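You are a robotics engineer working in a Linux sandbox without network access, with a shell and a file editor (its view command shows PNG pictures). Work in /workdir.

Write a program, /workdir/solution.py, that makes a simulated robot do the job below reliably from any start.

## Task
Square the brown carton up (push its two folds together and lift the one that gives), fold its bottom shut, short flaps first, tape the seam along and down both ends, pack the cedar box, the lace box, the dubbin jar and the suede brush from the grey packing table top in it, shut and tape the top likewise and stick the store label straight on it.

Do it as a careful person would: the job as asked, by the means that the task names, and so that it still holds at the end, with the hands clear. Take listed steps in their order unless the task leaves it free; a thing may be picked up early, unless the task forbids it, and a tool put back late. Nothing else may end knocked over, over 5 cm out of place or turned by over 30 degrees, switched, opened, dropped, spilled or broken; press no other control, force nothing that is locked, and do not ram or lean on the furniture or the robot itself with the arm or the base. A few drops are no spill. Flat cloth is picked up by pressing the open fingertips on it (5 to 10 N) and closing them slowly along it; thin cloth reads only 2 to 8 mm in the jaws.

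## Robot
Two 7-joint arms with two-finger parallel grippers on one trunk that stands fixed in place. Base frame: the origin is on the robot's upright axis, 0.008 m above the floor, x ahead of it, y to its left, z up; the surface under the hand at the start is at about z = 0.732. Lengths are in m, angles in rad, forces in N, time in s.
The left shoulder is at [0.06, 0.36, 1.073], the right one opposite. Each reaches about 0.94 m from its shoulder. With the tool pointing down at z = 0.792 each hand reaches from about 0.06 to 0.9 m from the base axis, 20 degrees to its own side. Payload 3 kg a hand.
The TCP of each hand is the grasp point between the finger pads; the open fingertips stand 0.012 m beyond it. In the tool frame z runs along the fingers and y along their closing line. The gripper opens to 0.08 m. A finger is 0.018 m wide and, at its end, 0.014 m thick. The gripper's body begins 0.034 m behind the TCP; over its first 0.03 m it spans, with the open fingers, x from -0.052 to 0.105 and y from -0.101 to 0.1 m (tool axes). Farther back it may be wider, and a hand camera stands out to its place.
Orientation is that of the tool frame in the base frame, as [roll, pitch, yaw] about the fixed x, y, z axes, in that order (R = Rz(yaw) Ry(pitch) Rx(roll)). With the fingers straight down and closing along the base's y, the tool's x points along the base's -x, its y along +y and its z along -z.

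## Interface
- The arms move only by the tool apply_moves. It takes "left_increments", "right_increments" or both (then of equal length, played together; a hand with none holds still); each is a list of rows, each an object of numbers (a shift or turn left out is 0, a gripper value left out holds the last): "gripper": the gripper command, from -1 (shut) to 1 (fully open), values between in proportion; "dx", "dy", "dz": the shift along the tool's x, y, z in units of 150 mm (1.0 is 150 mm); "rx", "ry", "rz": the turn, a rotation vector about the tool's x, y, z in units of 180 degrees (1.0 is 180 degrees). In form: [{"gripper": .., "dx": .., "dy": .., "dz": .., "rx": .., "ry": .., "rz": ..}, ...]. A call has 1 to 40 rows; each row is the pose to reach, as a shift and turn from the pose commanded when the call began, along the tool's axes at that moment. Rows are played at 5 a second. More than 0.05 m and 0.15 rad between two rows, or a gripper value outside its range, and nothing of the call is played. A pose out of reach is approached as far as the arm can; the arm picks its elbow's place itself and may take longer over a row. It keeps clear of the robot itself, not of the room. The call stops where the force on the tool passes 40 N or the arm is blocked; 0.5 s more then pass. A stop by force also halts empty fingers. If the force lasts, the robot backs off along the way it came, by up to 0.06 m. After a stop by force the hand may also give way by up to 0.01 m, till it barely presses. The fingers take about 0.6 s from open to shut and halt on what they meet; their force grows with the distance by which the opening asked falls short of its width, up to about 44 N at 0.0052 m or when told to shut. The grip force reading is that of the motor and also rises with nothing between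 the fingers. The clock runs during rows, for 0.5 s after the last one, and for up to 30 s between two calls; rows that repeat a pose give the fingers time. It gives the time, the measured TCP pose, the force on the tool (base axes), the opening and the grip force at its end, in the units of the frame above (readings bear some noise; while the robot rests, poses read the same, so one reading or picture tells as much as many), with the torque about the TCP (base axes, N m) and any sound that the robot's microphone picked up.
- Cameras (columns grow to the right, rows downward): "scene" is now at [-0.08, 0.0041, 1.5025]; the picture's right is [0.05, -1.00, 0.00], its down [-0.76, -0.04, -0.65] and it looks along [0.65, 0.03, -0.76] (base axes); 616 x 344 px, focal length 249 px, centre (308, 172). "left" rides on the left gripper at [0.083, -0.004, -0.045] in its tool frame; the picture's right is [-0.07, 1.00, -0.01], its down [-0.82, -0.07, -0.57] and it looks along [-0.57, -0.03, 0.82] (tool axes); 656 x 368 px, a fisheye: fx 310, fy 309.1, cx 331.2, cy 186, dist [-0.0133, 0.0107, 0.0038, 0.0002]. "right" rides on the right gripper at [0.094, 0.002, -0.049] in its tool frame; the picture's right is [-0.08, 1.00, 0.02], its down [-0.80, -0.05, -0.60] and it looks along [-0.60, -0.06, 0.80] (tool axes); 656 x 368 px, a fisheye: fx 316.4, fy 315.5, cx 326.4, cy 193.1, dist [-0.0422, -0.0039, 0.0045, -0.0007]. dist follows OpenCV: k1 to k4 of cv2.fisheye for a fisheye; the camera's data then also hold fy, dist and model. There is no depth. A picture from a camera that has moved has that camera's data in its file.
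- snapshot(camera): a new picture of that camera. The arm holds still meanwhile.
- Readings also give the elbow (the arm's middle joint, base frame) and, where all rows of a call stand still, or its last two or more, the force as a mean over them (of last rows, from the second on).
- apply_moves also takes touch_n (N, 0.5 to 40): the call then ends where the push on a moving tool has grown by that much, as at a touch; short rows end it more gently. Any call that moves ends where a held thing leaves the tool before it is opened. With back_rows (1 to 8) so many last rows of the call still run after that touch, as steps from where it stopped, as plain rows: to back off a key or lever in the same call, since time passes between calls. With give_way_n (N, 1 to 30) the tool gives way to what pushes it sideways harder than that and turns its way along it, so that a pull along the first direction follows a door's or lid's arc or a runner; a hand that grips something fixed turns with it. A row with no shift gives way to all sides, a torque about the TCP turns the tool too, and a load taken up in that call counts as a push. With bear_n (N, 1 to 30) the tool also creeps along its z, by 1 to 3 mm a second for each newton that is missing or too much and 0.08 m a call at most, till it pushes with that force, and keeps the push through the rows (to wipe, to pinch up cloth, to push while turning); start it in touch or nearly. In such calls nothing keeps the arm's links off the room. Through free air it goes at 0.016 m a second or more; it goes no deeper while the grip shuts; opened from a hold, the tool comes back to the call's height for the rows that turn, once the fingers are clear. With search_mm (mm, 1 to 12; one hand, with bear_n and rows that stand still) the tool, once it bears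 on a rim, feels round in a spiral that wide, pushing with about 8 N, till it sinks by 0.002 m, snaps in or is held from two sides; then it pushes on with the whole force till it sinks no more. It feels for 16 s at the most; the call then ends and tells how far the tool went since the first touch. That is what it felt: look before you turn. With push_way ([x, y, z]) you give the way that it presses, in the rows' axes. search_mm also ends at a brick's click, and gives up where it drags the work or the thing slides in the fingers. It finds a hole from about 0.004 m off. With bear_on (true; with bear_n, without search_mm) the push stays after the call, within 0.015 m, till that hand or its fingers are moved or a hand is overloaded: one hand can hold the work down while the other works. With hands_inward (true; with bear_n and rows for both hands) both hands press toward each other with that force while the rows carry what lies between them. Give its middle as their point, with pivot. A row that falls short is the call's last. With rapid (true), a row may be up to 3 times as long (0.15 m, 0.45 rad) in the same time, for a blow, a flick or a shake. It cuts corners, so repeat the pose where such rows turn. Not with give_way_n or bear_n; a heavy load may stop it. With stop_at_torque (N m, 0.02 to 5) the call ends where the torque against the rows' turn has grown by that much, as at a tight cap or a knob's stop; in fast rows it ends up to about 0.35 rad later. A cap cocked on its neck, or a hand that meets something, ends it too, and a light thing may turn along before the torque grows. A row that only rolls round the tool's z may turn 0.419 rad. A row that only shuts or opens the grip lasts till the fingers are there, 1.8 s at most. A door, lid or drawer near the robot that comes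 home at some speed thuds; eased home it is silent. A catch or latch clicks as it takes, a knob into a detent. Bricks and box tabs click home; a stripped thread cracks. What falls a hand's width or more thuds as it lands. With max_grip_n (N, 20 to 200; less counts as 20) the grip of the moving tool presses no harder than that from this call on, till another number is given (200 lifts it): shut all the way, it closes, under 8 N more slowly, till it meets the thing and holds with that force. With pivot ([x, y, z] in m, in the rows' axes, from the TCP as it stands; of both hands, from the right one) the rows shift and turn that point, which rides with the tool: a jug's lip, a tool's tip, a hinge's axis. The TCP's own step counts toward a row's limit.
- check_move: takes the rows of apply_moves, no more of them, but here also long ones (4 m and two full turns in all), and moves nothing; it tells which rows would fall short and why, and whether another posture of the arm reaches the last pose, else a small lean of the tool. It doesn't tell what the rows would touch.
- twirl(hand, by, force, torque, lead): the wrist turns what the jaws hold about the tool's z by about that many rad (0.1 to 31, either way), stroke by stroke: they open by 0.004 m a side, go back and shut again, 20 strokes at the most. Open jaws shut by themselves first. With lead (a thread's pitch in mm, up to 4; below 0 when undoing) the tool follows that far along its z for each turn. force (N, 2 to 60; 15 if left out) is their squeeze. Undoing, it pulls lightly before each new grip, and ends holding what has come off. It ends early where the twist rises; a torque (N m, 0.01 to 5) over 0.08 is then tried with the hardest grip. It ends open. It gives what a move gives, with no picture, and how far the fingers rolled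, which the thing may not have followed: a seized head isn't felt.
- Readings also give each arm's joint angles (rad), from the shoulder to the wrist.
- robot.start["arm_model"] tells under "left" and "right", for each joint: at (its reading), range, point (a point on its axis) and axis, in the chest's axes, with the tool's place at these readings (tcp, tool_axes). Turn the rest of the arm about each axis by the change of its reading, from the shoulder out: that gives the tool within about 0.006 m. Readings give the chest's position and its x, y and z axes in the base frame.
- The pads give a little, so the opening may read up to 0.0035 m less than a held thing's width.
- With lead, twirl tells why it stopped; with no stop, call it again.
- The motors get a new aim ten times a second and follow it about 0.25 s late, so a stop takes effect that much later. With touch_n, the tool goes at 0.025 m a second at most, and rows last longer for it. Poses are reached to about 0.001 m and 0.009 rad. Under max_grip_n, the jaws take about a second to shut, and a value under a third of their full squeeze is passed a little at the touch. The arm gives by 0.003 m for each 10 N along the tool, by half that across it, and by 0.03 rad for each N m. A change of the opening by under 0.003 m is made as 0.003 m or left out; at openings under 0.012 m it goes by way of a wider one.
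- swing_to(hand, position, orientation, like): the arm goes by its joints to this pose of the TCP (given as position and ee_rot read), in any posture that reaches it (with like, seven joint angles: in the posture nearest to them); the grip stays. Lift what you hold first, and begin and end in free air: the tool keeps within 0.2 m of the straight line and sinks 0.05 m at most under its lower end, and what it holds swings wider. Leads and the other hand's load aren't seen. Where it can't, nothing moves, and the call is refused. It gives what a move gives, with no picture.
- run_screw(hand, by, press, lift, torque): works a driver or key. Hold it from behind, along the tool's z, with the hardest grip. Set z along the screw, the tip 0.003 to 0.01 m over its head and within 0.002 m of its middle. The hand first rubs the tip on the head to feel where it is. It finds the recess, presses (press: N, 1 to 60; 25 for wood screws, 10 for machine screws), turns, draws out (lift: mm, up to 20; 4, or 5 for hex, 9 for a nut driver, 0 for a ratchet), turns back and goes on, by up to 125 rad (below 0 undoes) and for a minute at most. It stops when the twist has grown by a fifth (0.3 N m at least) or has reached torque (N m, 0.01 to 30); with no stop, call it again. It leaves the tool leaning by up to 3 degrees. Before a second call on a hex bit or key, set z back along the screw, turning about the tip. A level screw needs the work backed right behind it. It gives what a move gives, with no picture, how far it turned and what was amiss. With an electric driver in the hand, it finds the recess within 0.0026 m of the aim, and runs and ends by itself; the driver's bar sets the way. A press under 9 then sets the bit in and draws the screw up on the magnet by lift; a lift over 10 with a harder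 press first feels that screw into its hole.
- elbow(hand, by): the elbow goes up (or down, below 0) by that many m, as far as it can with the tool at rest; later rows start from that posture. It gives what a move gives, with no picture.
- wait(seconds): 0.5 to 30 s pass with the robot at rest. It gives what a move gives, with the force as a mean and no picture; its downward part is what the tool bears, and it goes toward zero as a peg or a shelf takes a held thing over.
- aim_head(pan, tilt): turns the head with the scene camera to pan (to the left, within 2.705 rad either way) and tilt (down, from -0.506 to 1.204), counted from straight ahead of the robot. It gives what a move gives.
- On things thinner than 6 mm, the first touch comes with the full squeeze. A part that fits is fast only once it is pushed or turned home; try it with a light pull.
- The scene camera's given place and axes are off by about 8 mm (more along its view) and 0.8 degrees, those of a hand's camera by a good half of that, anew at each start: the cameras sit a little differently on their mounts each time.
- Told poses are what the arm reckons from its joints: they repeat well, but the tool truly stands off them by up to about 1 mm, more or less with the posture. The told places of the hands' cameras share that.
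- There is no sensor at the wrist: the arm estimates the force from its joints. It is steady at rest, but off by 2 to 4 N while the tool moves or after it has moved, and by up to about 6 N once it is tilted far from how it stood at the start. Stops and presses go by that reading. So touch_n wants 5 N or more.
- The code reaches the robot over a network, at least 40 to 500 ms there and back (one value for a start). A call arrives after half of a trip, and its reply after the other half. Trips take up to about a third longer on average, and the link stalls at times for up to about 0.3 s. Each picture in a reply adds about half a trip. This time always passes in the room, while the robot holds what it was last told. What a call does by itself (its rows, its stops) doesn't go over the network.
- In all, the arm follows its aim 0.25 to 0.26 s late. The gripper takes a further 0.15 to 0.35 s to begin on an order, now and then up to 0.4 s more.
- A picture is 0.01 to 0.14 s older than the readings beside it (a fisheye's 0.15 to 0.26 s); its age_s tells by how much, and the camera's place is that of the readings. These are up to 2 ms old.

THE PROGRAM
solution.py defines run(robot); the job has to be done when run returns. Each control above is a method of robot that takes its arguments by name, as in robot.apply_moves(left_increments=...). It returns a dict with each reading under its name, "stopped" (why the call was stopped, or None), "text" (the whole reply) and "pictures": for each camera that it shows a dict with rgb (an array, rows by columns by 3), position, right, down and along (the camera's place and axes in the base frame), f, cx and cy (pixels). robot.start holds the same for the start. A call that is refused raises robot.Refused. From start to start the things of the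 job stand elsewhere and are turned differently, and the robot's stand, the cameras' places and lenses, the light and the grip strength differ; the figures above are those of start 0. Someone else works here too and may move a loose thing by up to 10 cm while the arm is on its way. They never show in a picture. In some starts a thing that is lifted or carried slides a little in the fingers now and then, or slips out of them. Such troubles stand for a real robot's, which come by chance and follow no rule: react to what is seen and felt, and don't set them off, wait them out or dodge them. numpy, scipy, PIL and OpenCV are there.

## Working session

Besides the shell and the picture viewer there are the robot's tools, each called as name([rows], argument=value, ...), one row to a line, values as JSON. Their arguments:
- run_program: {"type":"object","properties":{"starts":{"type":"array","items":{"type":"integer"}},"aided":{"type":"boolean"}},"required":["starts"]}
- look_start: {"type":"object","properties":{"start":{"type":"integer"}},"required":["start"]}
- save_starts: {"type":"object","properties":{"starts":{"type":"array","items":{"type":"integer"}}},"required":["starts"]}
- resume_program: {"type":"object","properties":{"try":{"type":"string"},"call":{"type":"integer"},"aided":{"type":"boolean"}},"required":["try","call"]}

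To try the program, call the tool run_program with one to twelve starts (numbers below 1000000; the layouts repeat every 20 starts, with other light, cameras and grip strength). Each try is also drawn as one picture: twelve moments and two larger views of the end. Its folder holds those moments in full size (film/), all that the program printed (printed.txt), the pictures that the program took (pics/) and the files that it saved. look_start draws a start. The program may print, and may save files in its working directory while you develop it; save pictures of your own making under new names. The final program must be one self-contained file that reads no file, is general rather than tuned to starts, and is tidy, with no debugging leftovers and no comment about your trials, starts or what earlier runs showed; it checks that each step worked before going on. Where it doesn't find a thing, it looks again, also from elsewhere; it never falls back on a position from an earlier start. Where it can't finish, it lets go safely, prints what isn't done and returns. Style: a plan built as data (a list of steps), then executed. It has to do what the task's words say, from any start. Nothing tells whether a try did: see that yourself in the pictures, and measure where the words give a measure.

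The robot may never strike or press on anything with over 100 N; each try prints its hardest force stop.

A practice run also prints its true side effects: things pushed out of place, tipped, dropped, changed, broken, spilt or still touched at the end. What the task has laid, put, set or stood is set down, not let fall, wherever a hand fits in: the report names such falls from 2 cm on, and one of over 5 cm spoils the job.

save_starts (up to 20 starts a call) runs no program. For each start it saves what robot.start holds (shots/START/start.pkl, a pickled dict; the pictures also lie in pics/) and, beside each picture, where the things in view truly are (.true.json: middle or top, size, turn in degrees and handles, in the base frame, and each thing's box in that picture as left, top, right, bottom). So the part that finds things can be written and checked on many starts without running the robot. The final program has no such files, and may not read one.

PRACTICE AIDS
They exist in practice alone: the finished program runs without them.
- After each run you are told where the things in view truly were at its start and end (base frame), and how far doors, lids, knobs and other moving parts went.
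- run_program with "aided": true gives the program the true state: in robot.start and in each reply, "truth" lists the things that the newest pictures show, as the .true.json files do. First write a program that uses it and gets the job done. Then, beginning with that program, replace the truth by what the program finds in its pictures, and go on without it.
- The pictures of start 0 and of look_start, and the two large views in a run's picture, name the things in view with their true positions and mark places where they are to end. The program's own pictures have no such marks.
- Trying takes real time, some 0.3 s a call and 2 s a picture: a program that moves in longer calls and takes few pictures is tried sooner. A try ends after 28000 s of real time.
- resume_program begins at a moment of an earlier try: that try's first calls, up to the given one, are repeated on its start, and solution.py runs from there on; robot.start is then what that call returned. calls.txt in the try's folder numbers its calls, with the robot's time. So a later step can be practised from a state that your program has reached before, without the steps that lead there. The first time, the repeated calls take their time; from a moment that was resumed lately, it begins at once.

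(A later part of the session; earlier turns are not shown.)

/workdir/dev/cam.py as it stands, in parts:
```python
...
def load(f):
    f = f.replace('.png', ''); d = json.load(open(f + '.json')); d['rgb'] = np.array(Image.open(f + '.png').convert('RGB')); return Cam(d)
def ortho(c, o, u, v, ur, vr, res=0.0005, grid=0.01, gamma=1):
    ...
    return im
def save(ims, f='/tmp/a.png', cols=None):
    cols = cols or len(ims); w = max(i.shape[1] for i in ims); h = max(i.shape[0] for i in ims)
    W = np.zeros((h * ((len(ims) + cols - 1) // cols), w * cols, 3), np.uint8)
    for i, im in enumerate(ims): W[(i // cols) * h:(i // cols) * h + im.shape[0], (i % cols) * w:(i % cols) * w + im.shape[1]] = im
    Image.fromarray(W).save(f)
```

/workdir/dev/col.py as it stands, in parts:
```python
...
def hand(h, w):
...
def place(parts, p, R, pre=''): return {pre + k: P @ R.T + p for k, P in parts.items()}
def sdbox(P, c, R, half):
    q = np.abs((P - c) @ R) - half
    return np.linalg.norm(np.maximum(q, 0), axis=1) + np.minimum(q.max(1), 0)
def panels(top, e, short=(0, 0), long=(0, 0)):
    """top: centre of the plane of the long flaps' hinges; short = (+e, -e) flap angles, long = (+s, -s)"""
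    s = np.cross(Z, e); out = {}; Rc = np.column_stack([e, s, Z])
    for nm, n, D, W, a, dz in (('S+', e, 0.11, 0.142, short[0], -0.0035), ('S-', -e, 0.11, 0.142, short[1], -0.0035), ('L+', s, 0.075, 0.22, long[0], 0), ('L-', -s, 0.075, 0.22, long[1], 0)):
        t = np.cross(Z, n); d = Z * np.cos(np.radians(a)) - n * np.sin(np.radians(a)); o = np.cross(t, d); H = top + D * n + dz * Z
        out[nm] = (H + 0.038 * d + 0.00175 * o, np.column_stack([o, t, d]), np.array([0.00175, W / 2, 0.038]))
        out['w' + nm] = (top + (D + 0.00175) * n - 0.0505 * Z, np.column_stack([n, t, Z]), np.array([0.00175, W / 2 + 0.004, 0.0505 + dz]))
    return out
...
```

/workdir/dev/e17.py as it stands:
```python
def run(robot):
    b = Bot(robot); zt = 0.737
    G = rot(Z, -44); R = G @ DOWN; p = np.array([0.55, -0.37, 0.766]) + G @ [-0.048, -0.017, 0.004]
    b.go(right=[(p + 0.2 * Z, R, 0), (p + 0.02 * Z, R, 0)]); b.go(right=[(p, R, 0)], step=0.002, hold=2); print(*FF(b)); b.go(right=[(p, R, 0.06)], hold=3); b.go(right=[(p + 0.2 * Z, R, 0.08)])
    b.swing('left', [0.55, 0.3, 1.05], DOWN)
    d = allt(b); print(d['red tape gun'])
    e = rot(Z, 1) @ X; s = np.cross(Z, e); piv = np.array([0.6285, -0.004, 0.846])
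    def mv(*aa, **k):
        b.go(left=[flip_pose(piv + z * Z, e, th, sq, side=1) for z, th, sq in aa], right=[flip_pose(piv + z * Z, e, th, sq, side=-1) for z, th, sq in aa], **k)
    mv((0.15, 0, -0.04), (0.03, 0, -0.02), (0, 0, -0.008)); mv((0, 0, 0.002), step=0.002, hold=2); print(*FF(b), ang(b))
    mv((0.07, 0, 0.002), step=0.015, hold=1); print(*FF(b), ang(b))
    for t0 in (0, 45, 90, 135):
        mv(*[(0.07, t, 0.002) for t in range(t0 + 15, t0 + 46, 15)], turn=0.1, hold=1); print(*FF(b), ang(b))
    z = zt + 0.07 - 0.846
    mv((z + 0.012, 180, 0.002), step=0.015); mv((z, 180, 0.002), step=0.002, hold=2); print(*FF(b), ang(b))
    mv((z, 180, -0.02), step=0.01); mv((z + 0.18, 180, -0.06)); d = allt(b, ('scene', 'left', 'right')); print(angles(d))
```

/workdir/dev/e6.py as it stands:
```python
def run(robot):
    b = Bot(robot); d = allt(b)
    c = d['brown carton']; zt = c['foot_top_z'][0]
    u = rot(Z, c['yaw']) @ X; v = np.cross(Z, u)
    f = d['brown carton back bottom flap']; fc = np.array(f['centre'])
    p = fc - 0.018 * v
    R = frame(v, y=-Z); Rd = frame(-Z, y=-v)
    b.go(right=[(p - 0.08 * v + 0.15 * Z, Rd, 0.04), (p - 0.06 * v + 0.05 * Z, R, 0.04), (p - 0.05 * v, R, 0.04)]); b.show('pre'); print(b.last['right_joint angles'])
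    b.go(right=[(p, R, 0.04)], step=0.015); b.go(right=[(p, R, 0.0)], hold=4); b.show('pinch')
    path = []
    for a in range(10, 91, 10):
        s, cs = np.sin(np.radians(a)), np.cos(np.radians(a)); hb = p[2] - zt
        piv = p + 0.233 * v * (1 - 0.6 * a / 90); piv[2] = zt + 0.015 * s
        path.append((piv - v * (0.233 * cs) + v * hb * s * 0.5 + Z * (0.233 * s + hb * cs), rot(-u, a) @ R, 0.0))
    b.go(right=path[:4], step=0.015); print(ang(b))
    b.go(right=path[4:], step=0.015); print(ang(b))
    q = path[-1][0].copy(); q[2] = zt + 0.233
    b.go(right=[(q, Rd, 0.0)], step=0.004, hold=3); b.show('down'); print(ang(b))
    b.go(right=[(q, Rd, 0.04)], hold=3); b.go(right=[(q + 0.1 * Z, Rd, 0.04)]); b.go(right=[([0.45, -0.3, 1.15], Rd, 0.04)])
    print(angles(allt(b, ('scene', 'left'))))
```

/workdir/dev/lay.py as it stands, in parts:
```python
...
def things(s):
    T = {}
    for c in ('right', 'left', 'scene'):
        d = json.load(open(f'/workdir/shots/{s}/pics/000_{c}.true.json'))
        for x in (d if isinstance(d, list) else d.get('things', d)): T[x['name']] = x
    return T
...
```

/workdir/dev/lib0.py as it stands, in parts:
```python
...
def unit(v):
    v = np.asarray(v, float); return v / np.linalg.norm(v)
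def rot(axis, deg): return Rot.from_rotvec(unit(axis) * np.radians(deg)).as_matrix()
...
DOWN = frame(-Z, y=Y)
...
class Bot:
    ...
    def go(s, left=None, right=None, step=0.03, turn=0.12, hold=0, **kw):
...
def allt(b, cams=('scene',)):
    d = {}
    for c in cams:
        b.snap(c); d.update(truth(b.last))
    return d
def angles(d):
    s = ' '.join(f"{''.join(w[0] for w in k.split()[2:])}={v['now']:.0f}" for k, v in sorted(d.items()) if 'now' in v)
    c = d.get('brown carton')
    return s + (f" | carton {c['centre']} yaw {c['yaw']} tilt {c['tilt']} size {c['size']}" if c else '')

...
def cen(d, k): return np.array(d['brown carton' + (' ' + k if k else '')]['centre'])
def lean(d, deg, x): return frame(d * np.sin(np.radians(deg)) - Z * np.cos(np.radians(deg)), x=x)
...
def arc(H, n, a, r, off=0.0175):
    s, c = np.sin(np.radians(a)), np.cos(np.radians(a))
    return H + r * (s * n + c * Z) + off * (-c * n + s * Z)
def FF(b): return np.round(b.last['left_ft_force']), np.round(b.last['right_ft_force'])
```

```bash
cd /workdir/dev
cat > /tmp/o.py <<'E'
import sys; sys.path.insert(0,'/workdir/dev')
from cam import *; from lay import things
ims=[]
for s in range(20):
    T=things(s); zt=T['red tape gun']['foot_top_z'][0]
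    c=load(f'/workdir/shots/{s}/pics/000_scene.png')
    im=ortho(c,[0,0,zt],[0,-1,0],[1,0,0],(-0.9,0.9),(0.1,1.2),res=0.004,grid=0.1)
    cv2.putText(im,str(s),(400,260),0,0.7,(255,0,0),2); ims.append(im)
save(ims,'/tmp/a.png',4)
E
python3 /tmp/o.py
```

```text
(no output)
```

View /tmp/a.png

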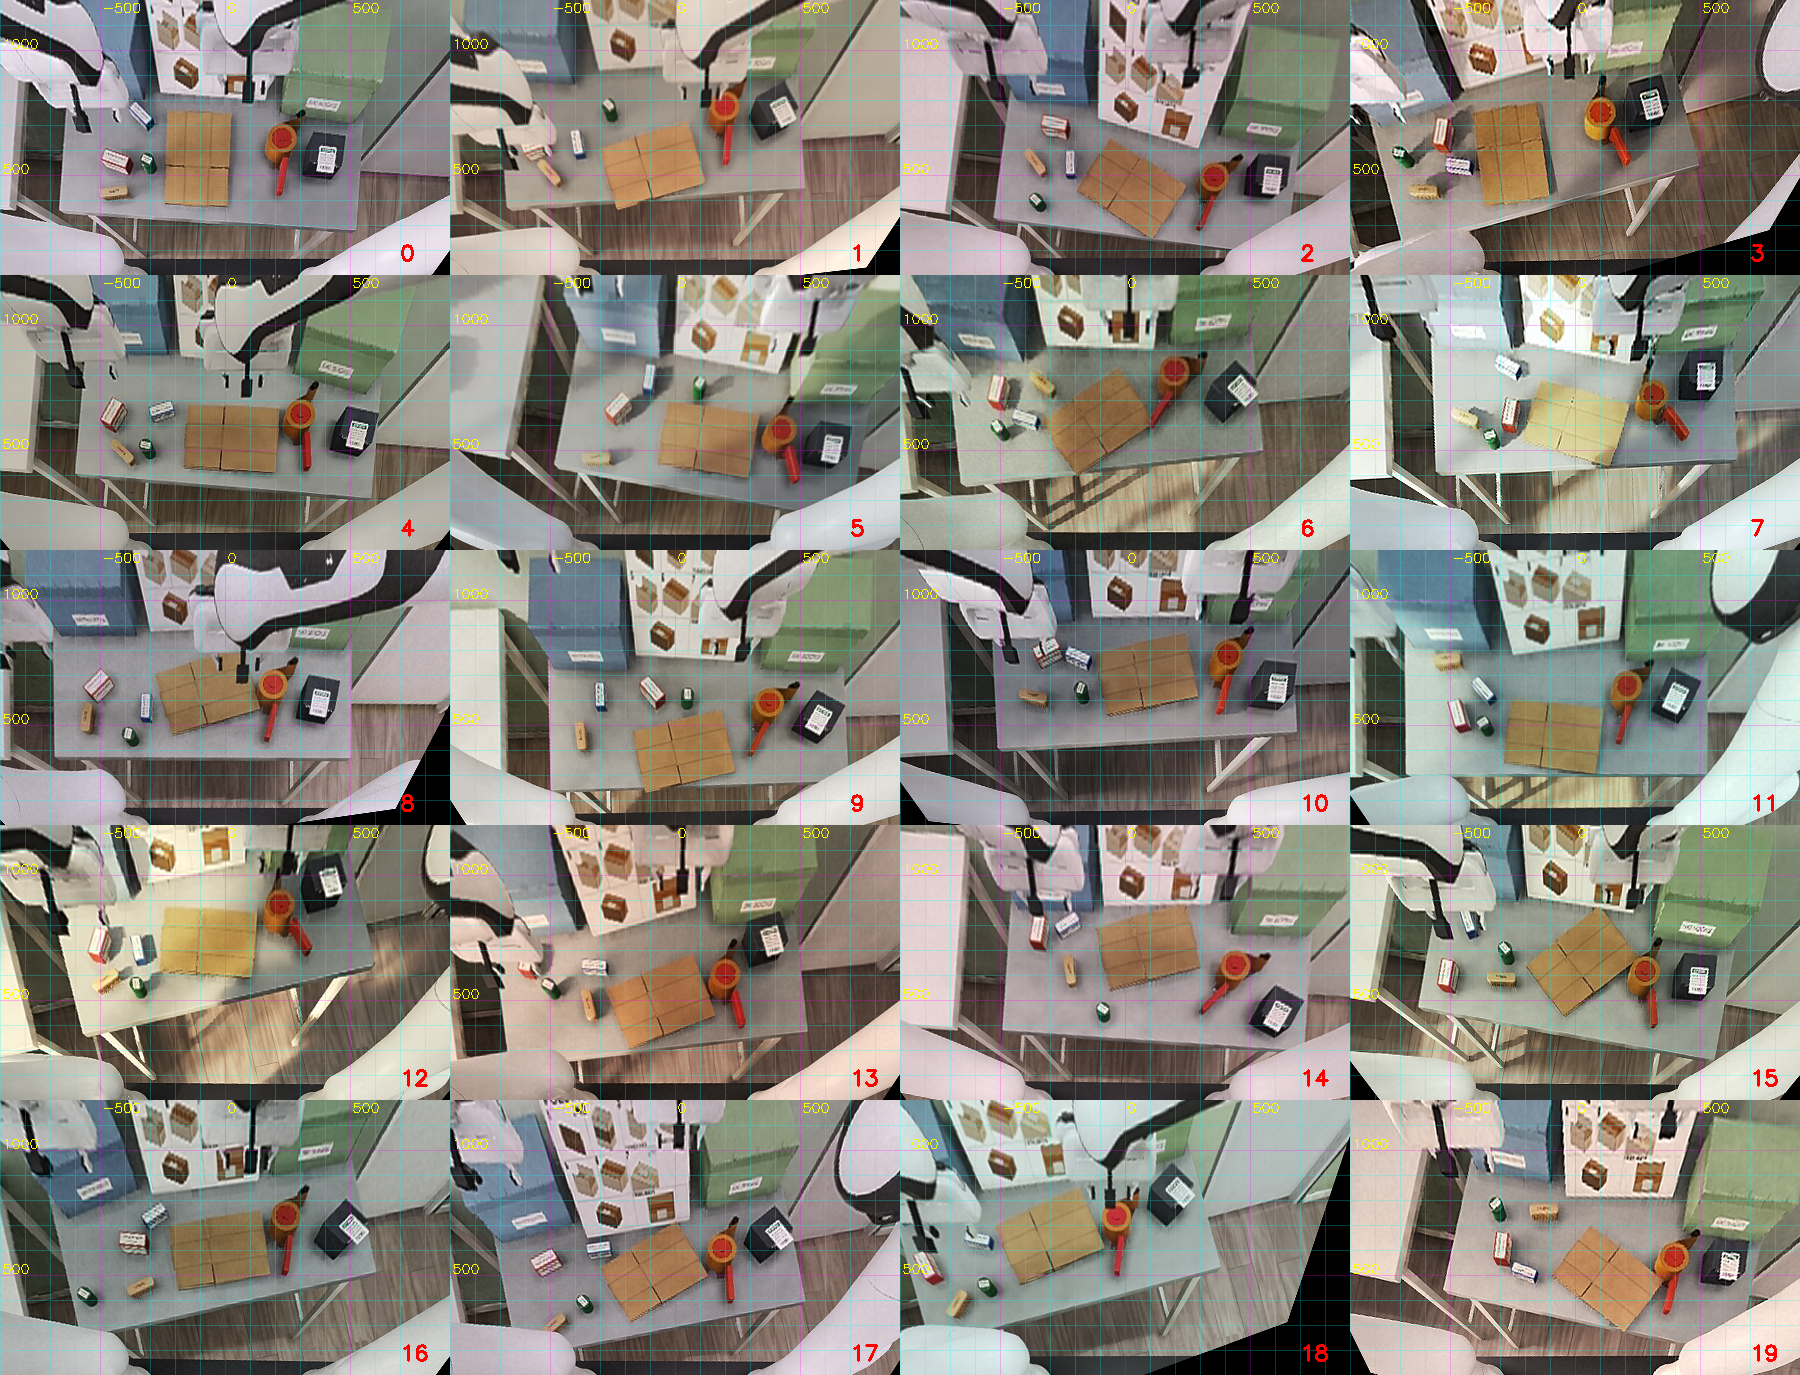

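```bash
cd /workdir/dev; cat > e24.py <<'E'
def run(robot):
    b = Bot(robot); zt = 0.737; b.strict = False
    c = np.array([0.6265, -0.003, zt]); e = rot(Z, -1) @ X; s = np.cross(Z, e); top = c + 0.099 * Z
    def fl(cams=('scene', 'left')):
        d = allt(b, cams); return ' '.join(f"{k.split()[2][0]}={v['now']:.0f}" for k, v in sorted(d.items()) if 'top flap' in k) + f" {d.get('brown carton', {}).get('centre')} F {FF(b)}"
    def P(side, a, r=0.062, off=0.016):
        n = side * e; R = lean(e, 22 if side > 0 else 10, -e)
        return (arc(top + 0.11 * n, n, a, r, off), R, 0)
    def mv(aa, **k): b.go(left=[P(1, a, **k) for a in aa], right=[P(-1, a, **k) for a in aa], step=0.012, hold=1)
    mv([0], off=0.022); mv(list(range(0, 90, 15)) + [90]); print('out', fl()); mv([75, 60, 45, 30]); mv([30], r=0.13); print('rel', fl())
    def Q(side, a, r=0.055, off=0.0175):
        n = side * e; R = lean(e, 12 if side > 0 else 35, -e)
        return (arc(top + 0.11 * n, -n, a, r, off), R, 0)
    def mq(aa, **k): b.go(left=[Q(1, a, **k) for a in aa], right=[Q(-1, a, **k) for a in aa], step=0.012, hold=1)
    mq([-30], r=0.13); mq([-50], r=0.11); mq([-50], r=0.07); last = -45
    for a in (0, 45, 90, 118):
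        mq(list(range(last, a, 15)) + [a], r=0.055 if a < 50 else 0.042); print(a, fl()); last = max(a - 90, -45)
        mq(list(range(a, last, -15)) + [last]); print('   rel', fl())
    mq([0], r=0.15)
    top = c + 0.1025 * Z
    def L(side, a, r=0.06, off=0.0175):
        n = side * s; R = lean(-n, 20, n)
        return (arc(top + 0.075 * n, -n, a, r, off), R, 0)
    def ml(aa, **k): b.go(left=[L(1, a, **k) for a in aa], right=[L(-1, a, **k) for a in aa], step=0.012, hold=1)
    b.go(left=[(top + [0.05, 0.25, 0.18], DOWN)], right=[(top + [-0.1, -0.25, 0.18], DOWN)])
    ml([-30], r=0.17); ml([-65], r=0.11); ml([-60], r=0.06)
    for a in (-20, 5):
        ml(list(range(-60, a, 15)) + [a]); print('L', a, fl()); ml(list(range(a, -60, -15)) + [-60]); print('   rel', fl())
    ml([-65], r=0.11); ml([-30], r=0.17)
E
cat lib0.py e24.py > ../solution.py
```

```text
(no output)
```

resume_program(try="040_start14", call=206, aided=true)

```text
start 14: the program ran to its end; ended at 416 s after 54 calls; force stops 0; side effects: none; picture: runs/042_start14/film.png
truly, at the start (base frame, m): brown carton middle [0.674, 0.004, 0.739], turned -76.0 degrees; cedar box middle [0.731, 0.35, 0.755], turned 171.0 degrees; brown carton inside top [0.631, -0.007, 0.815], turned -76.0 degrees; lace box middle [0.765, 0.243, 0.75], turned 123.0 degrees; dubbin jar middle [0.424, 0.099, 0.759], turned -125.0 degrees; suede brush middle [0.583, 0.23, 0.753], turned -171.0 degrees; store label middle [0.383, -0.528, 0.812], turned -118.0 degrees; brown carton back bottom flap middle [0.624, -0.163, 0.748], turned to 0.0 degrees (shut 90.0, open 0.0); red tape gun middle [0.55, -0.37, 0.766], turned -44.0 degrees; brown carton back wall middle [0.71, -0.142, 0.748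], turned to 178.0 degrees (shut 90.0, open 0.0); brown carton left bottom flap middle [0.583, 0.017, 0.745], turned to 0.0 degrees (shut 90.0, open 0.0); brown carton left wall middle [0.666, 0.038, 0.745], turned to 2.0 degrees (shut 90.0, open 0.0); brown carton front bottom flap middle [0.588, -0.018, 0.739], turned to 0.0 degrees (shut 90.0, open 0.0); brown carton left top flap middle [0.748, 0.058, 0.745], turned to 0.0 degrees (shut 90.0, open 0.0); brown carton back top flap middle [0.797, -0.12, 0.748], turned to 0.0 degrees (shut 90.0, open 0.0); brown carton front top flap middle [0.76, 0.025, 0.739], turned to 0.0 degrees (shut 90.0, open 0.0)
truly, at the end (base frame, m): brown carton middle [0.715, -0.081, 0.789], turned 179.0 degrees; cedar box middle [0.731, 0.35, 0.755], turned 171.0 degrees; lace box middle [0.765, 0.243, 0.75], turned 123.0 degrees; dubbin jar middle [0.424, 0.099, 0.759], turned -125.0 degrees; suede brush middle [0.583, 0.229, 0.753], turned -171.0 degrees; store label middle [0.383, -0.528, 0.812], turned -118.0 degrees; brown carton back top flap middle [0.713, 0.089, 0.874], turned to -25.9 degrees (shut 90.0, open 0.0); brown carton front top flap middle [0.715, -0.099, 0.874], turned to -27.3 degrees (shut 90.0, open 0.0); brown carton right top flap middle [0.58, -0.003, 0.867], turned to -34.6 degrees (shut 90.0, open 0.0); brown carton back wall middle [0.712, 0.073, 0.789], turned to 92.4 degrees (shut 90.0, open 0.0); brown carton right wall middle [0.602, -0.002, 0.789], turned to 87.6 degrees (shut 90.0, open 0.0); brown carton back bottom flap middle [0.712, 0.034, 0.739], turned to 90.1 degrees (shut 90.0, open 0.0); brown carton front bottom flap middle [0.716, -0.043, 0.739], turned to 90.1 degrees (shut 90.0, open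 0.0); red tape gun middle [0.551, -0.37, 0.766], turned -44.0 degrees; brown carton left top flap middle [0.848, -0.006, 0.867], turned to -36.2 degrees (shut 90.0, open 0.0); brown carton left wall middle [0.826, -0.006, 0.789], turned to 87.6 degrees (shut 90.0, open 0.0)
truly, parts that move: brown carton back bottom flap turns from 90 (shut) to 0 (open) degrees: 0 at the start, 0 to 90.2 on the way, 90.1 at the end; brown carton back wall turns from 90 (shut) to 0 (open) degrees: 178 at the start, 92.4 to 178 on the way, 92.4 at the end; brown carton left bottom flap turns from 90 (shut) to 0 (open) degrees: 0 at the start, 0 to 89.9 on the way, 89.8 at the end; brown carton left wall turns from 90 (shut) to 0 (open) degrees: 2 at the start, 2 to 87.6 on the way, 87.6 at the end; brown carton front bottom flap turns from 90 (shut) to 0 (open) degrees: 0 at the start, 0 to 90.2 on the way, 90.1 at the end; brown carton left top flap turns from 90 (shut) to 0 (open) degrees: 0 at the start, -72.4 to 0 on the way, -36.2 at the end; brown carton back top flap turns from 90 (shut) to 0 (open) degrees: 0 at the start, -52.9 to 0 on the way, -25.9 at the end; brown carton front top flap turns from 90 (shut) to 0 (open) degrees: 0 at the start, -53 to 0 on the way, -27.3 at the end
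  !! left stopped  err [ 0.0008 -0.0001  0.0007] 0.466 
  !! left stopped  err [-0.0833  0.0013  0.0466] 0.457 
  !! right stopped  err [ 0.0829 -0.0016  0.045 ] 0.027 
out b=-53 f=-53 l=-0 r=0 [0.628, -0.08, 0.789] F (array([1., 0., 0.]), array([-1., -0., -1.]))
rel b=-53 f=-53 l=-27 r=-35 [0.67, -0.081, 0.789] F (array([-1., -1.,  0.]), array([ 0.,  1., -1.]))
  !! left stopped  err [-0.0113  0.0023  0.0281] 0.005 
0 b=-53 f=-53 l=-36 r=-26 [0.681, -0.083, 0.789] F (array([ 1., -0.,  1.]), array([-2., -0., -1.]))
   rel b=-53 f=-53 l=-36 r=-26 [0.681, -0.083, 0.789] F (array([-1.,  1., -0.]), array([-2., -0., -0.]))
45 b=-53 f=-53 l=-36 r=-34 [0.712, -0.084, 0.789] F (array([-0., -2., -0.]), array([-1., -0.,  1.]))
   rel b=-53 f=-53 l=-36 r=-34 [0.712, -0.084, 0.789] F (array([-0., -1.,  1.]), array([-1.,  0., -1.]))
  !! left stopped stopped in row 10 (left hand): the arm was blocked (arm near the other arm); the commanded err [0.0193 0.0007 0.0206] 0.006 
  !! right stopped stopped in row 10 (left hand): the arm was blocked (arm near the other arm); the commanded err [-0.0129 -0.0001  0.0393] 0.007 
90 b=-53 f=-53 l=-36 r=-34 [0.712, -0.084, 0.789] F (array([-0., -2.,  0.]), array([-2., -1., -0.]))
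  !! left stopped  err [-0.049   0.0015 -0.0212] 0.007 
  !! right stopped  err [ 0.0589 -0.0012 -0.0171] 0.007 
   rel b=-53 f=-53 l=-36 r=-34 [0.712, -0.084, 0.789] F (array([0., 0., 2.]), array([-3.,  0.,  0.]))
118 b=-53 f=-53 r=-47 [0.725, -0.082, 0.792] F (array([-0., -1.,  1.]), array([-2.,  0.,  0.]))
  !! left stopped stopped in row 2 (left hand): the arm was blocked (hand on something outside); the command err [-0.035   0.0006 -0.0611] 0.009 
  !! right stopped stopped in row 2 (left hand): the arm was blocked (hand on something outside); the command err [ 0.0354 -0.0005 -0.061 ] 0.005 
   rel b=-53 f=-53 r=-45 [0.72, -0.083, 0.79] F (array([-1., -1., -1.]), array([0., 0., 0.]))
L -20 b=-26 f=-25 r=-35 [0.704, -0.086, 0.797] F (array([0., 2., 0.]), array([-1., -1., -0.]))
   rel b=-41 f=-41 r=-35 [0.709, -0.085, 0.789] F (array([ 0., -0.,  0.]), array([1., 1., 1.]))
L 5 b=-7 f=-8 r=-35 [0.691, -0.082, 0.819] F (array([ 2., 11., -0.]), array([ -1., -10.,   1.]))
   rel b=-26 f=-27 r=-35 [0.715, -0.081, 0.789] F (array([-1., -0., -0.]), array([-0.,  0.,  0.]))
```

```bash
cd /workdir/dev
cat > e25.py <<'E'
def run(robot):
    b = Bot(robot); zt = 0.737; b.strict = False
    d = allt(b, ('scene', 'left')); f = d['brown carton']; e = rot(Z, f['yaw'] - 180) @ X; s = np.cross(Z, e); c = np.array(f['centre']) + 0.0767 * s - 0.003 * e; c[2] = zt
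    def fl(cams=('scene',)):
        d = allt(b, cams); return ' '.join(f"{k.split()[2][0]}={v['now']:.0f}" for k, v in sorted(d.items()) if 'top flap' in k) + f" {d.get('brown carton', {}).get('centre')} F {FF(b)}"
    top = c + 0.1025 * Z
    def L(side, a, r=0.06, off=0.0175):
        n = side * s; R = lean(-n, 35, n)
        return (arc(top + 0.075 * n, -n, a, r, off), R, 0)
    def ml(aa, **k): b.go(left=[L(1, a, **k) for a in aa], right=[L(-1, a, **k) for a in aa], step=0.012, hold=1)
    b.go(left=[(top + [0.05, 0.25, 0.2], DOWN)], right=[(top + [-0.1, -0.25, 0.2], DOWN)])
    ml([-40], r=0.19); ml([-65], r=0.11); ml([-60], r=0.06); print(fl())
    for a in (-20, 0, 20, 40, 40, 55):
        lo = -60 if a < 30 else -30
        ml(list(range(lo, a, 15)) + [a]); print('L', a, fl()); ml(list(range(a, lo, -15)) + [lo]); print('   rel', fl())
    ml([-30], r=0.17)
E
cat lib0.py e25.py > ../solution.py
```

```text
(no output)
```

resume_program(try="040_start14", call=212, aided=true)

```text
start 14: the program ran to its end; ended at 401 s after 32 calls; force stops 8, the hardest at 57 N; side effects: none; picture: runs/043_start14/film.png
truly, at the start (base frame, m): brown carton middle [0.674, 0.004, 0.739], turned -76.0 degrees; cedar box middle [0.731, 0.35, 0.755], turned 171.0 degrees; brown carton inside top [0.631, -0.007, 0.815], turned -76.0 degrees; lace box middle [0.765, 0.243, 0.75], turned 123.0 degrees; dubbin jar middle [0.424, 0.099, 0.759], turned -125.0 degrees; suede brush middle [0.583, 0.23, 0.753], turned -171.0 degrees; store label middle [0.383, -0.528, 0.812], turned -118.0 degrees; brown carton back bottom flap middle [0.624, -0.163, 0.748], turned to 0.0 degrees (shut 90.0, open 0.0); red tape gun middle [0.55, -0.37, 0.766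], turned -44.0 degrees; brown carton back wall middle [0.71, -0.142, 0.748], turned to 178.0 degrees (shut 90.0, open 0.0); brown carton left bottom flap middle [0.583, 0.017, 0.745], turned to 0.0 degrees (shut 90.0, open 0.0); brown carton left wall middle [0.666, 0.038, 0.745], turned to 2.0 degrees (shut 90.0, open 0.0); brown carton front bottom flap middle [0.588, -0.018, 0.739], turned to 0.0 degrees (shut 90.0, open 0.0); brown carton left top flap middle [0.748, 0.058, 0.745], turned to 0.0 degrees (shut 90.0, open 0.0); brown carton back top flap middle [0.797, -0.12, 0.748], turned to 0.0 degrees (shut 90.0, open 0.0); brown carton front top flap middle [0.76, 0.025, 0.739], turned to 0.0 degrees (shut 90.0, open 0.0)
truly, at the end (base frame, m): brown carton middle [0.654, -0.08, 0.789], turned 175.0 degrees; cedar box middle [0.731, 0.35, 0.755], turned 171.0 degrees; lace box middle [0.765, 0.243, 0.75], turned 123.0 degrees; dubbin jar middle [0.424, 0.099, 0.759], turned -125.0 degrees; suede brush middle [0.583, 0.229, 0.753], turned -171.0 degrees; store label middle [0.383, -0.528, 0.812], turned -118.0 degrees; brown carton back top flap middle [0.665, 0.095, 0.871], turned to -36.1 degrees (shut 90.0, open 0.0); brown carton front top flap middle [0.652, -0.103, 0.871], turned to -36.5 degrees (shut 90.0, open 0.0); brown carton right top flap middle [0.537, 0.007, 0.873], turned to -16.0 degrees (shut 90.0, open 0.0); brown carton back wall middle [0.663, 0.073, 0.789], turned to 92.4 degrees (shut 90.0, open 0.0); brown carton left top flap middle [0.775, -0.014, 0.874], turned to -6.9 degrees (shut 90.0, open 0.0); brown carton right wall middle [0.547, 0.007, 0.789], turned to 87.6 degrees (shut 90.0, open 0.0); brown carton front bottom flap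 middle [0.658, -0.042, 0.739], turned to 90.1 degrees (shut 90.0, open 0.0); brown carton right bottom flap middle [0.585, 0.005, 0.742], turned to 89.8 degrees (shut 90.0, open 0.0); brown carton left wall middle [0.77, -0.014, 0.789], turned to 87.6 degrees (shut 90.0, open 0.0); red tape gun middle [0.551, -0.37, 0.766], turned -44.0 degrees
truly, parts that move: brown carton back bottom flap turns from 90 (shut) to 0 (open) degrees: 0 at the start, 0 to 90.2 on the way, 90.1 at the end; brown carton back wall turns from 90 (shut) to 0 (open) degrees: 178 at the start, 92.4 to 178 on the way, 92.4 at the end; brown carton left bottom flap turns from 90 (shut) to 0 (open) degrees: 0 at the start, 0 to 89.9 on the way, 89.8 at the end; brown carton left wall turns from 90 (shut) to 0 (open) degrees: 2 at the start, 2 to 87.6 on the way, 87.6 at the end; brown carton front bottom flap turns from 90 (shut) to 0 (open) degrees: 0 at the start, 0 to 90.2 on the way, 90.1 at the end; brown carton left top flap turns from 90 (shut) to 0 (open) degrees: 0 at the start, -19.7 to 0 on the way, -6.9 at the end; brown carton back top flap turns from 90 (shut) to 0 (open) degrees: 0 at the start, -52.9 to 0 on the way, -36.1 at the end; brown carton front top flap turns from 90 (shut) to 0 (open) degrees: 0 at the start, -53 to 0 on the way, -36.5 at the end
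d its limit at 44 N (the readings err [0.0089 0.0416 0.0479] 0.023 
   rel b=-25 f=-24 l=-7 [0.622, -0.087, 0.847] F (array([-0.,  7.,  0.]), array([-1., -5.,  0.]))
  !! left stopped stopped in row 11 (left hand): the force on the tool passed its limit at 52 N (the reading err [0.0073 0.0415 0.0027] 0.017 
  !! right stopped stopped in row 11 (left hand): the force on the tool passed its limit at 52 N (the reading err [ 0.0033 -0.0446  0.0054] 0.026 
L 40 b=-23 f=-26 l=-7 r=-16 [0.626, -0.089, 0.847] F (array([-0.,  4., -1.]), array([ 0., -4.,  0.]))
  !! left stopped stopped in row 4 (left hand): the force on the tool passed its limit at 47 N (the readings err [ 0.006  -0.0305  0.0151] 0.033 
  !! right stopped stopped in row 4 (left hand): the force on the tool passed its limit at 47 N (the readings err [0.0126 0.0237 0.0174] 0.035 
   rel b=-22 f=-25 l=-7 r=-16 [0.628, -0.09, 0.845] F (array([-1.,  4., -1.]), array([-0., -4.,  0.]))
  !! left stopped stopped in row 11 (left hand): the force on the tool passed its limit at 56 N (the reading err [0.0084 0.042  0.004 ] 0.021 
  !! right stopped stopped in row 11 (left hand): the force on the tool passed its limit at 56 N (the reading err [ 0.0029 -0.0437  0.0049] 0.026 
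L 40 b=-24 f=-24 r=-16 [0.642, -0.089, 0.845] F (array([ 1.,  2., -2.]), array([ 1., -2.,  0.]))
  !! left stopped stopped in row 4 (left hand): the force on the tool passed its limit at 57 N (the readings err [ 0.0069 -0.0287  0.0161] 0.03 
  !! right stopped stopped in row 4 (left hand): the force on the tool passed its limit at 57 N (the readings err [0.0118 0.0256 0.0183] 0.035 
   rel b=-23 f=-25 r=-16 [0.643, -0.09, 0.845] F (array([-1.,  6., -1.]), array([-0., -5.,  0.]))
  !! left stopped stopped in row 11 (left hand): the force on the tool passed its limit at 53 N (the reading err [0.0085 0.055  0.0129] 0.021 
  !! right stopped stopped in row 11 (left hand): the force on the tool passed its limit at 53 N (the reading err [ 0.0026 -0.0587  0.0136] 0.026 
L 55 b=-23 f=-25 r=-16 [0.645, -0.09, 0.846] F (array([ 0.,  4., -0.]), array([-1., -4.,  1.]))
  !! left stopped stopped in row 4 (left hand): the force on the tool passed its limit at 52 N (the readings err [ 0.0062 -0.0295  0.0132] 0.032 
  !! right stopped stopped in row 4 (left hand): the force on the tool passed its limit at 52 N (the readings err [0.0125 0.0249 0.0154] 0.037 
   rel b=-22 f=-25 r=-16 [0.647, -0.091, 0.842] F (array([-1.,  6., -1.]), array([-0., -4.,  0.]))
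```

```bash
cd /workdir/dev
cat > e25.py <<'E'
def run(robot):
    b = Bot(robot); zt = 0.737
    d = allt(b, ('scene', 'left')); f = d['brown carton']; e = rot(Z, f['yaw'] - 180) @ X; s = np.cross(Z, e); c = np.array(f['centre']) + 0.0767 * s - 0.003 * e; c[2] = zt
    def fl(cams=('scene',)):
        d = allt(b, cams); return ' '.join(f"{k.split()[2][0]}={v['now']:.0f}" for k, v in sorted(d.items()) if 'top flap' in k) + f" {d.get('brown carton', {}).get('centre')} F {FF(b)}"
    top = c + 0.1025 * Z
    def L(side, a, up=0.0):
        n = side * s; R = lean(-n, np.interp(a, [0, 40], [0, 35]), n)
        edge = arc(top + 0.075 * n, -n, a, np.interp(a, [-10, 10], [0.076, 0.062]), 0.0035)
        return (edge - R @ [-0.009, 0, np.interp(a, [-10, 10], [-0.004, 0.011])] + up * Z, R, 0)
    def ml(aa, **k): b.go(left=[L(1, a, **k) for a in aa], right=[L(-1, a, **k) for a in aa], step=0.012, hold=1)
    b.go(left=[(top + [0.0, 0.25, 0.2], DOWN)], right=[(top + [0, -0.25, 0.2], DOWN)])
    ml([-80], up=0.12); ml([-80], up=0.02); print(fl()); lo = -60
    for a, lo2 in ((-20, -60), (0, -45), (20, -35), (40, -25), (40, -25), (55, -15)):
        ml(list(range(lo, a, 10)) + [a]); print('L', a, fl()); lo = lo2; ml(list(range(a, lo, -10)) + [lo]); print('   rel', fl())
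    ml([-30], up=0.08)
E
cat lib0.py e25.py > ../solution.py
```

```text
(no output)
```

resume_program(try="040_start14", call=212, aided=true)

```text
start 14: the program ran to its end; ended at 412 s after 31 calls; force stops 0; side effects: none; picture: runs/044_start14/film.png
truly, at the start (base frame, m): brown carton middle [0.674, 0.004, 0.739], turned -76.0 degrees; cedar box middle [0.731, 0.35, 0.755], turned 171.0 degrees; brown carton inside top [0.631, -0.007, 0.815], turned -76.0 degrees; lace box middle [0.765, 0.243, 0.75], turned 123.0 degrees; dubbin jar middle [0.424, 0.099, 0.759], turned -125.0 degrees; suede brush middle [0.583, 0.23, 0.753], turned -171.0 degrees; store label middle [0.383, -0.528, 0.812], turned -118.0 degrees; brown carton back bottom flap middle [0.624, -0.163, 0.748], turned to 0.0 degrees (shut 90.0, open 0.0); red tape gun middle [0.55, -0.37, 0.766], turned -44.0 degrees; brown carton back wall middle [0.71, -0.142, 0.748], turned to 178.0 degrees (shut 90.0, open 0.0); brown carton left bottom flap middle [0.583, 0.017, 0.745], turned to 0.0 degrees (shut 90.0, open 0.0); brown carton left wall middle [0.666, 0.038, 0.745], turned to 2.0 degrees (shut 90.0, open 0.0); brown carton front bottom flap middle [0.588, -0.018, 0.739], turned to 0.0 degrees (shut 90.0, open 0.0); brown carton left top flap middle [0.748, 0.058, 0.745], turned to 0.0 degrees (shut 90.0, open 0.0); brown carton back top flap middle [0.797, -0.12, 0.748], turned to 0.0 degrees (shut 90.0, open 0.0); brown carton front top flap middle [0.76, 0.025, 0.739], turned to 0.0 degrees (shut 90.0, open 0.0)
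truly, at the end (base frame, m): brown carton middle [0.619, -0.086, 0.789], turned 176.0 degrees; cedar box middle [0.731, 0.35, 0.755], turned 171.0 degrees; lace box middle [0.765, 0.243, 0.75], turned 123.0 degrees; dubbin jar middle [0.424, 0.099, 0.759], turned -125.0 degrees; suede brush middle [0.583, 0.229, 0.753], turned -171.0 degrees; store label middle [0.383, -0.528, 0.812], turned -118.0 degrees; brown carton back top flap middle [0.623, 0.062, 0.878], turned to 8.5 degrees (shut 90.0, open 0.0); brown carton front top flap middle [0.619, -0.08, 0.878], turned to 8.4 degrees (shut 90.0, open 0.0); brown carton back wall middle [0.624, 0.068, 0.789], turned to 92.4 degrees (shut 90.0, open 0.0); brown carton left top flap middle [0.738, -0.016, 0.874], turned to -7.2 degrees (shut 90.0, open 0.0); brown carton right top flap middle [0.499, -0.001, 0.873], turned to -16.1 degrees (shut 90.0, open 0.0); brown carton right wall middle [0.51, -0.001, 0.789], turned to 87.6 degrees (shut 90.0, open 0.0); brown carton left wall middle [0.733, -0.016, 0.789], turned to 87.6 degrees (shut 90.0, open 0.0); brown carton front bottom flap middle [0.622, -0.048, 0.739], turned to 90.1 degrees (shut 90.0, open 0.0); brown carton right bottom flap middle [0.548, -0.002, 0.742], turned to 89.8 degrees (shut 90.0, open 0.0); brown carton left bottom flap middle [0.695, -0.015, 0.742], turned to 89.8 degrees (shut 90.0, open 0.0)
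truly, parts that move: brown carton back bottom flap turns from 90 (shut) to 0 (open) degrees: 0 at the start, 0 to 90.2 on the way, 90.2 at the end; brown carton back wall turns from 90 (shut) to 0 (open) degrees: 178 at the start, 92.4 to 178 on the way, 92.4 at the end; brown carton left bottom flap turns from 90 (shut) to 0 (open) degrees: 0 at the start, 0 to 89.9 on the way, 89.8 at the end; brown carton left wall turns from 90 (shut) to 0 (open) degrees: 2 at the start, 2 to 87.6 on the way, 87.6 at the end; brown carton front bottom flap turns from 90 (shut) to 0 (open) degrees: 0 at the start, 0 to 90.2 on the way, 90.1 at the end; brown carton left top flap turns from 90 (shut) to 0 (open) degrees: 0 at the start, -7.2 to 0 on the way, -7.2 at the end; brown carton back top flap turns from 90 (shut) to 0 (open) degrees: 0 at the start, -52.8 to 55.1 on the way, 8.5 at the end; brown carton front top flap turns from 90 (shut) to 0 (open) degrees: 0 at the start, -52.9 to 54.9 on the way, 8.4 at the end
b=-53 f=-53 l=-7 r=-16 [0.619, -0.086, 0.789] F (array([ 0., -0.,  1.]), array([-1.,  1.,  1.]))
L -20 b=-20 f=-21 l=-7 r=-16 [0.62, -0.086, 0.789] F (array([-1.,  3.,  1.]), array([-2., -2.,  0.]))
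   rel b=-39 f=-39 l=-7 r=-16 [0.62, -0.086, 0.789] F (array([1., 0., 0.]), array([-2.,  1.,  1.]))
L 0 b=-1 f=0 l=-7 r=-16 [0.62, -0.087, 0.789] F (array([ 0.,  1., -1.]), array([-2., -2.,  0.]))
   rel b=-21 f=-32 l=-7 r=-16 [0.619, -0.086, 0.789] F (array([1., 0., 2.]), array([-2., -0.,  0.]))
L 20 b=21 f=20 l=-7 r=-16 [0.62, -0.086, 0.789] F (array([0., 1., 2.]), array([-1., -2.,  2.]))
   rel b=1 f=0 l=-7 r=-16 [0.62, -0.086, 0.789] F (array([-1., -1., -1.]), array([-1., -0.,  1.]))
L 40 b=41 f=40 l=-7 r=-16 [0.62, -0.085, 0.789] F (array([-2.,  2.,  1.]), array([-1., -1.,  4.]))
   rel b=6 f=6 l=-7 r=-16 [0.62, -0.085, 0.789] F (array([ 0., -1.,  0.]), array([-2.,  0., -1.]))
L 40 b=42 f=40 l=-7 r=-16 [0.62, -0.085, 0.789] F (array([1., 4., 1.]), array([-0., -1.,  4.]))
   rel b=6 f=6 l=-7 r=-16 [0.619, -0.085, 0.789] F (array([-1., -1., -2.]), array([-1.,  0.,  2.]))
L 55 b=55 f=55 l=-7 r=-16 [0.619, -0.086, 0.789] F (array([-0.,  5.,  3.]), array([ 1., -3.,  5.]))
   rel b=8 f=8 l=-7 r=-16 [0.619, -0.086, 0.789] F (array([ 1., -2.,  1.]), array([-1., -0.,  0.]))
```

```bash
cd /workdir/dev
cat > k5.py <<'E'
from col import *
e=X; s=Y; top=np.array([0,0,0.1025]); pan=panels(top,e,(0,0),(-50,-50))
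def pose(b,a,ts,z):
    R=rot(s,-b)@rot(e,a)@lean(e,0,s); return np.array([0.07*R[0,2],ts,z]),R
def all_cl(p,R,w):
    P=place(hand('left',w),p,R); r=sorted((round(float(sdbox(Q,*b).min())*1000),k,n) for k,Q in P.items() for n,b in pan.items()); return [x for x in r if x[0]<12]
for b in (0,12,15,18):
  for a,ts,z in ((15,0.008,0.057),(20,0.012,0.053),(25,0.018,0.05),(25,0.018,0.04),(30,0.025,0.036)):
    p,R=pose(b,a,ts,z); print(b,a,p.round(3),all_cl(p,R,0.05))
E
python3 k5.py
```

```text
0 15 [0.    0.008 0.057] [(8, 'palm', 'S+'), (8, 'palm', 'S-'), (8, 'palm', 'wS+'), (8, 'palm', 'wS-'), (10, 'cam', 'L+')]
0 20 [0.    0.012 0.053] [(8, 'palm', 'S+'), (8, 'palm', 'S-'), (8, 'palm', 'wS+'), (8, 'palm', 'wS-')]
0 25 [0.    0.018 0.05 ] [(8, 'palm', 'S+'), (8, 'palm', 'S-'), (8, 'palm', 'wS+'), (8, 'palm', 'wS-'), (10, 'box', 'L-'), (10, 'box', 'wL-')]
0 25 [0.    0.018 0.04 ] [(8, 'box', 'L-'), (8, 'box', 'wL-'), (8, 'palm', 'S+'), (8, 'palm', 'S-'), (8, 'palm', 'wS+'), (8, 'palm', 'wS-'), (11, 'cam', 'L+')]
0 30 [0.    0.025 0.036] [(8, 'palm', 'S+'), (8, 'palm', 'S-'), (8, 'palm', 'wS+'), (8, 'palm', 'wS-'), (8, 'wrist', 'L-'), (8, 'wrist', 'wL-'), (10, 'box', 'wL-')]
12 15 [0.014 0.008 0.057] [(2, 'palm', 'S+'), (2, 'palm', 'S-'), (6, 'cam', 'L+'), (7, 'palm', 'wS+'), (11, 'palm', 'wS-')]
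12 20 [0.014 0.012 0.053] [(1, 'palm', 'S-'), (2, 'palm', 'S+'), (2, 'palm', 'wS+'), (9, 'palm', 'wS-'), (10, 'cam', 'L+'), (11, 'box', 'L-'), (11, 'box', 'wL-')]
12 25 [0.013 0.018 0.05 ] [(1, 'palm', 'S-'), (2, 'palm', 'wS+'), (3, 'palm', 'S+'), (8, 'box', 'L-'), (8, 'box', 'wL-'), (8, 'palm', 'wS-')]
12 25 [0.013 0.018 0.04 ] [(1, 'palm', 'S-'), (2, 'palm', 'wS+'), (5, 'palm', 'S+'), (6, 'palm', 'wS-'), (7, 'cam', 'L+'), (8, 'box', 'L-'), (8, 'box', 'wL-')]
12 30 [0.013 0.025 0.036] [(1, 'palm', 'S-'), (2, 'palm', 'wS+'), (5, 'palm', 'wS-'), (6, 'palm', 'S+'), (7, 'wrist', 'L-'), (7, 'wrist', 'wL-'), (9, 'cam', 'L+'), (10, 'box', 'wL-')]
15 15 [0.017 0.008 0.057] [(1, 'palm', 'S+'), (1, 'palm', 'S-'), (4, 'cam', 'L+'), (10, 'palm', 'wS-')]
15 20 [0.017 0.012 0.053] [(0, 'palm', 'S-'), (1, 'palm', 'S+'), (5, 'palm', 'wS+'), (9, 'cam', 'L+'), (9, 'palm', 'wS-'), (11, 'box', 'L-'), (11, 'box', 'wL-')]
15 25 [0.016 0.018 0.05 ] [(0, 'palm', 'S-'), (1, 'palm', 'S+'), (1, 'palm', 'wS+'), (7, 'palm', 'wS-'), (8, 'box', 'L-'), (8, 'box', 'wL-')]
15 25 [0.016 0.018 0.04 ] [(0, 'palm', 'S-'), (1, 'palm', 'wS+'), (4, 'palm', 'S+'), (5, 'cam', 'L+'), (5, 'palm', 'wS-'), (8, 'box', 'L-'), (8, 'box', 'wL-')]
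15 30 [0.016 0.025 0.036] [(0, 'palm', 'S-'), (1, 'palm', 'wS+'), (3, 'palm', 'wS-'), (5, 'palm', 'S+'), (6, 'wrist', 'L-'), (6, 'wrist', 'wL-'), (8, 'cam', 'L+'), (10, 'box', 'wL-')]
18 15 [0.021 0.008 0.057] [(0, 'palm', 'S-'), (1, 'palm', 'S+'), (3, 'cam', 'L+'), (10, 'palm', 'wS-')]
18 20 [0.02  0.012 0.053] [(0, 'palm', 'S-'), (1, 'palm', 'S+'), (7, 'cam', 'L+'), (8, 'palm', 'wS-'), (10, 'box', 'L-'), (10, 'box', 'wL-'), (10, 'palm', 'wS+')]
18 25 [0.02  0.018 0.05 ] [(-1, 'palm', 'S-'), (0, 'palm', 'S+'), (4, 'palm', 'wS+'), (6, 'palm', 'wS-'), (8, 'box', 'L-'), (8, 'box', 'wL-'), (11, 'cam', 'L+')]
18 25 [0.02  0.018 0.04 ] [(-1, 'palm', 'S-'), (0, 'palm', 'wS+'), (2, 'palm', 'S+'), (3, 'palm', 'wS-'), (4, 'cam', 'L+'), (8, 'box', 'L-'), (8, 'box', 'wL-'), (11, 'cam', 'wL+'), (11, 'wrist', 'L-'), (11, 'wrist', 'wL-')]
18 30 [0.019 0.025 0.036] [(-1, 'palm', 'S-'), (0, 'palm', 'wS+'), (1, 'palm', 'wS-'), (4, 'palm', 'S+'), (5, 'wrist', 'L-'), (5, 'wrist', 'wL-'), (6, 'cam', 'L+'), (10, 'box', 'wL-'), (11, 'cam', 'wL+')]
```

```bash
cd /workdir/dev; cat > e26.py <<'E'
def where(b, zt, cams=('left', 'scene')):
    d = allt(b, cams); f = d.get('brown carton'); l, r = d.get('brown carton left wall'), d.get('brown carton right wall'); w = d.get('brown carton back wall')
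    if f: e = rot(Z, (f['yaw'] + 90) % 180 - 90) @ X
    else: e = rot(Z, 2.4) @ unit((np.array(l['centre']) - r['centre']) * [1, 1, 0])
    c = (np.array(l['centre']) + r['centre']) / 2 if l and r else (np.array(f['centre']) + w['centre']) / 2 if f and w else np.array(f['centre']) + 0.0767 * np.cross(Z, e) - 0.003 * e
    c[2] = zt
    return c, e, d
def run(robot):
    b = Bot(robot); zt = 0.737
    c, e, d = where(b, zt); s = np.cross(Z, e)
    p = cen(d, 'right top flap') + 0.02 * Z; R = lean(e, 0, -s); mv = np.array([0.58, 0.05, zt]) - c
    b.go(right=[(p + 0.1 * Z, R, 0.04)], left=[([0.55, 0.3, 1.0], DOWN, 0.075)]); b.go(right=[(p, R, 0.04)], step=0.015); b.go(right=[(p, R, 0)], hold=4)
    b.go(right=[(p + mv, R, 0)], step=0.01, hold=1); b.go(right=[(p + mv, R, 0.03)], hold=2); b.go(right=[(p + mv + 0.1 * Z, R, 0.03), ([0.5, -0.3, 1.05], DOWN, 0)])
    def P(bb, a, ts, z, w, te=0.0):
        R = rot(s, -bb) @ rot(e, a) @ lean(e, 0, s); return (c + (0.07 * (R[:, 2] @ e) + te) * e + ts * s + z * Z, R, w)
    for nm, side, z, off in (('suede brush', 1, 0.056, 0.012), ('dubbin jar', -1, 0.054, 0.0), ('cedar box', 0, 0.056, 0.012), ('lace box', 0, 0.078, 0.012)):
        c, e, d = where(b, zt); s = np.cross(Z, e); it = d[nm]; L, W, H = it['size']; x = rot(Z, it['yaw']) @ X
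        if x @ [-0.7, 0.7, 0] < 0: x = -x
        if 'jar' in nm: x = s
        p = np.array(it['centre']) + off * x + (H / 2 - 0.005) * Z; R = lean(e, 0, rot(Z, 27) @ x if 'lace' in nm else x)
        b.go(left=[(p + 0.22 * Z, R, 0.075), (p + 0.04 * Z, R, 0.075)]); b.go(left=[(p, R, 0.075)], step=0.01); b.go(left=[(p, R, 0)], hold=5, max_grip_n=20); print(nm, b.last['left_gripper_width'])
        a = 8 if 'lace' in nm else 16; ts = 0.004 if 'lace' in nm else 0.01
        b.go(left=[(p + 0.22 * Z, R, 0), P(0, a, ts, 0.24, 0), P(0, a, ts, 0.16, 0)]); b.go(left=[P(0, a, ts, z + 0.01, 0)], step=0.012)
        b.go(left=[P(13 * side, a, ts, z, 0)], step=0.005, turn=0.05, hold=1); print('  at', *FF(b), np.array(allt(b, ('left',))[nm]['centre']) - c)
        b.go(left=[P(13 * side, a, ts, z, W + 0.012)], hold=3)
        b.go(left=[P(13 * side, a, ts, z + 0.025, W + 0.012), P(0, a, ts, z + 0.03, 0)], step=0.012); print('  ->', np.array(allt(b, ('left',))[nm]['centre']) - c)
        if side:
            ts = 0.014 if 'brush' in nm else 0.012; a = 24 if 'brush' in nm else 18; z = 0.04 if 'brush' in nm else 0.048
            b.go(left=[P(-13 * side, a, ts, 0.075, 0), P(-13 * side, a, ts, z, 0)], step=0.008, turn=0.06); print('  beside', *FF(b))
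            b.go(left=[P(0, a, ts, z, 0.0)] + [P(0, a, ts, z, w, 0.004 * side) for w in (0.02, 0.04, 0.06, 0.08, 0.08)], turn=0.06); print('  pushed', *FF(b), allt(b, ('left',))[nm])
            b.go(left=[P(0, a, ts, z, 0.06), P(0, 16, 0.01, 0.08, 0.06)], step=0.012)
        b.go(left=[P(0, 16, 0.01, 0.2, 0.075)], step=0.02); c2, e2, d = where(b, zt); print('  end', np.array(d[nm]['centre']) - c2, d[nm]['yaw'], c2 - c)
    print(angles(d))
E
cat lib0.py e26.py > ../solution.py
```

```text
(no output)
```

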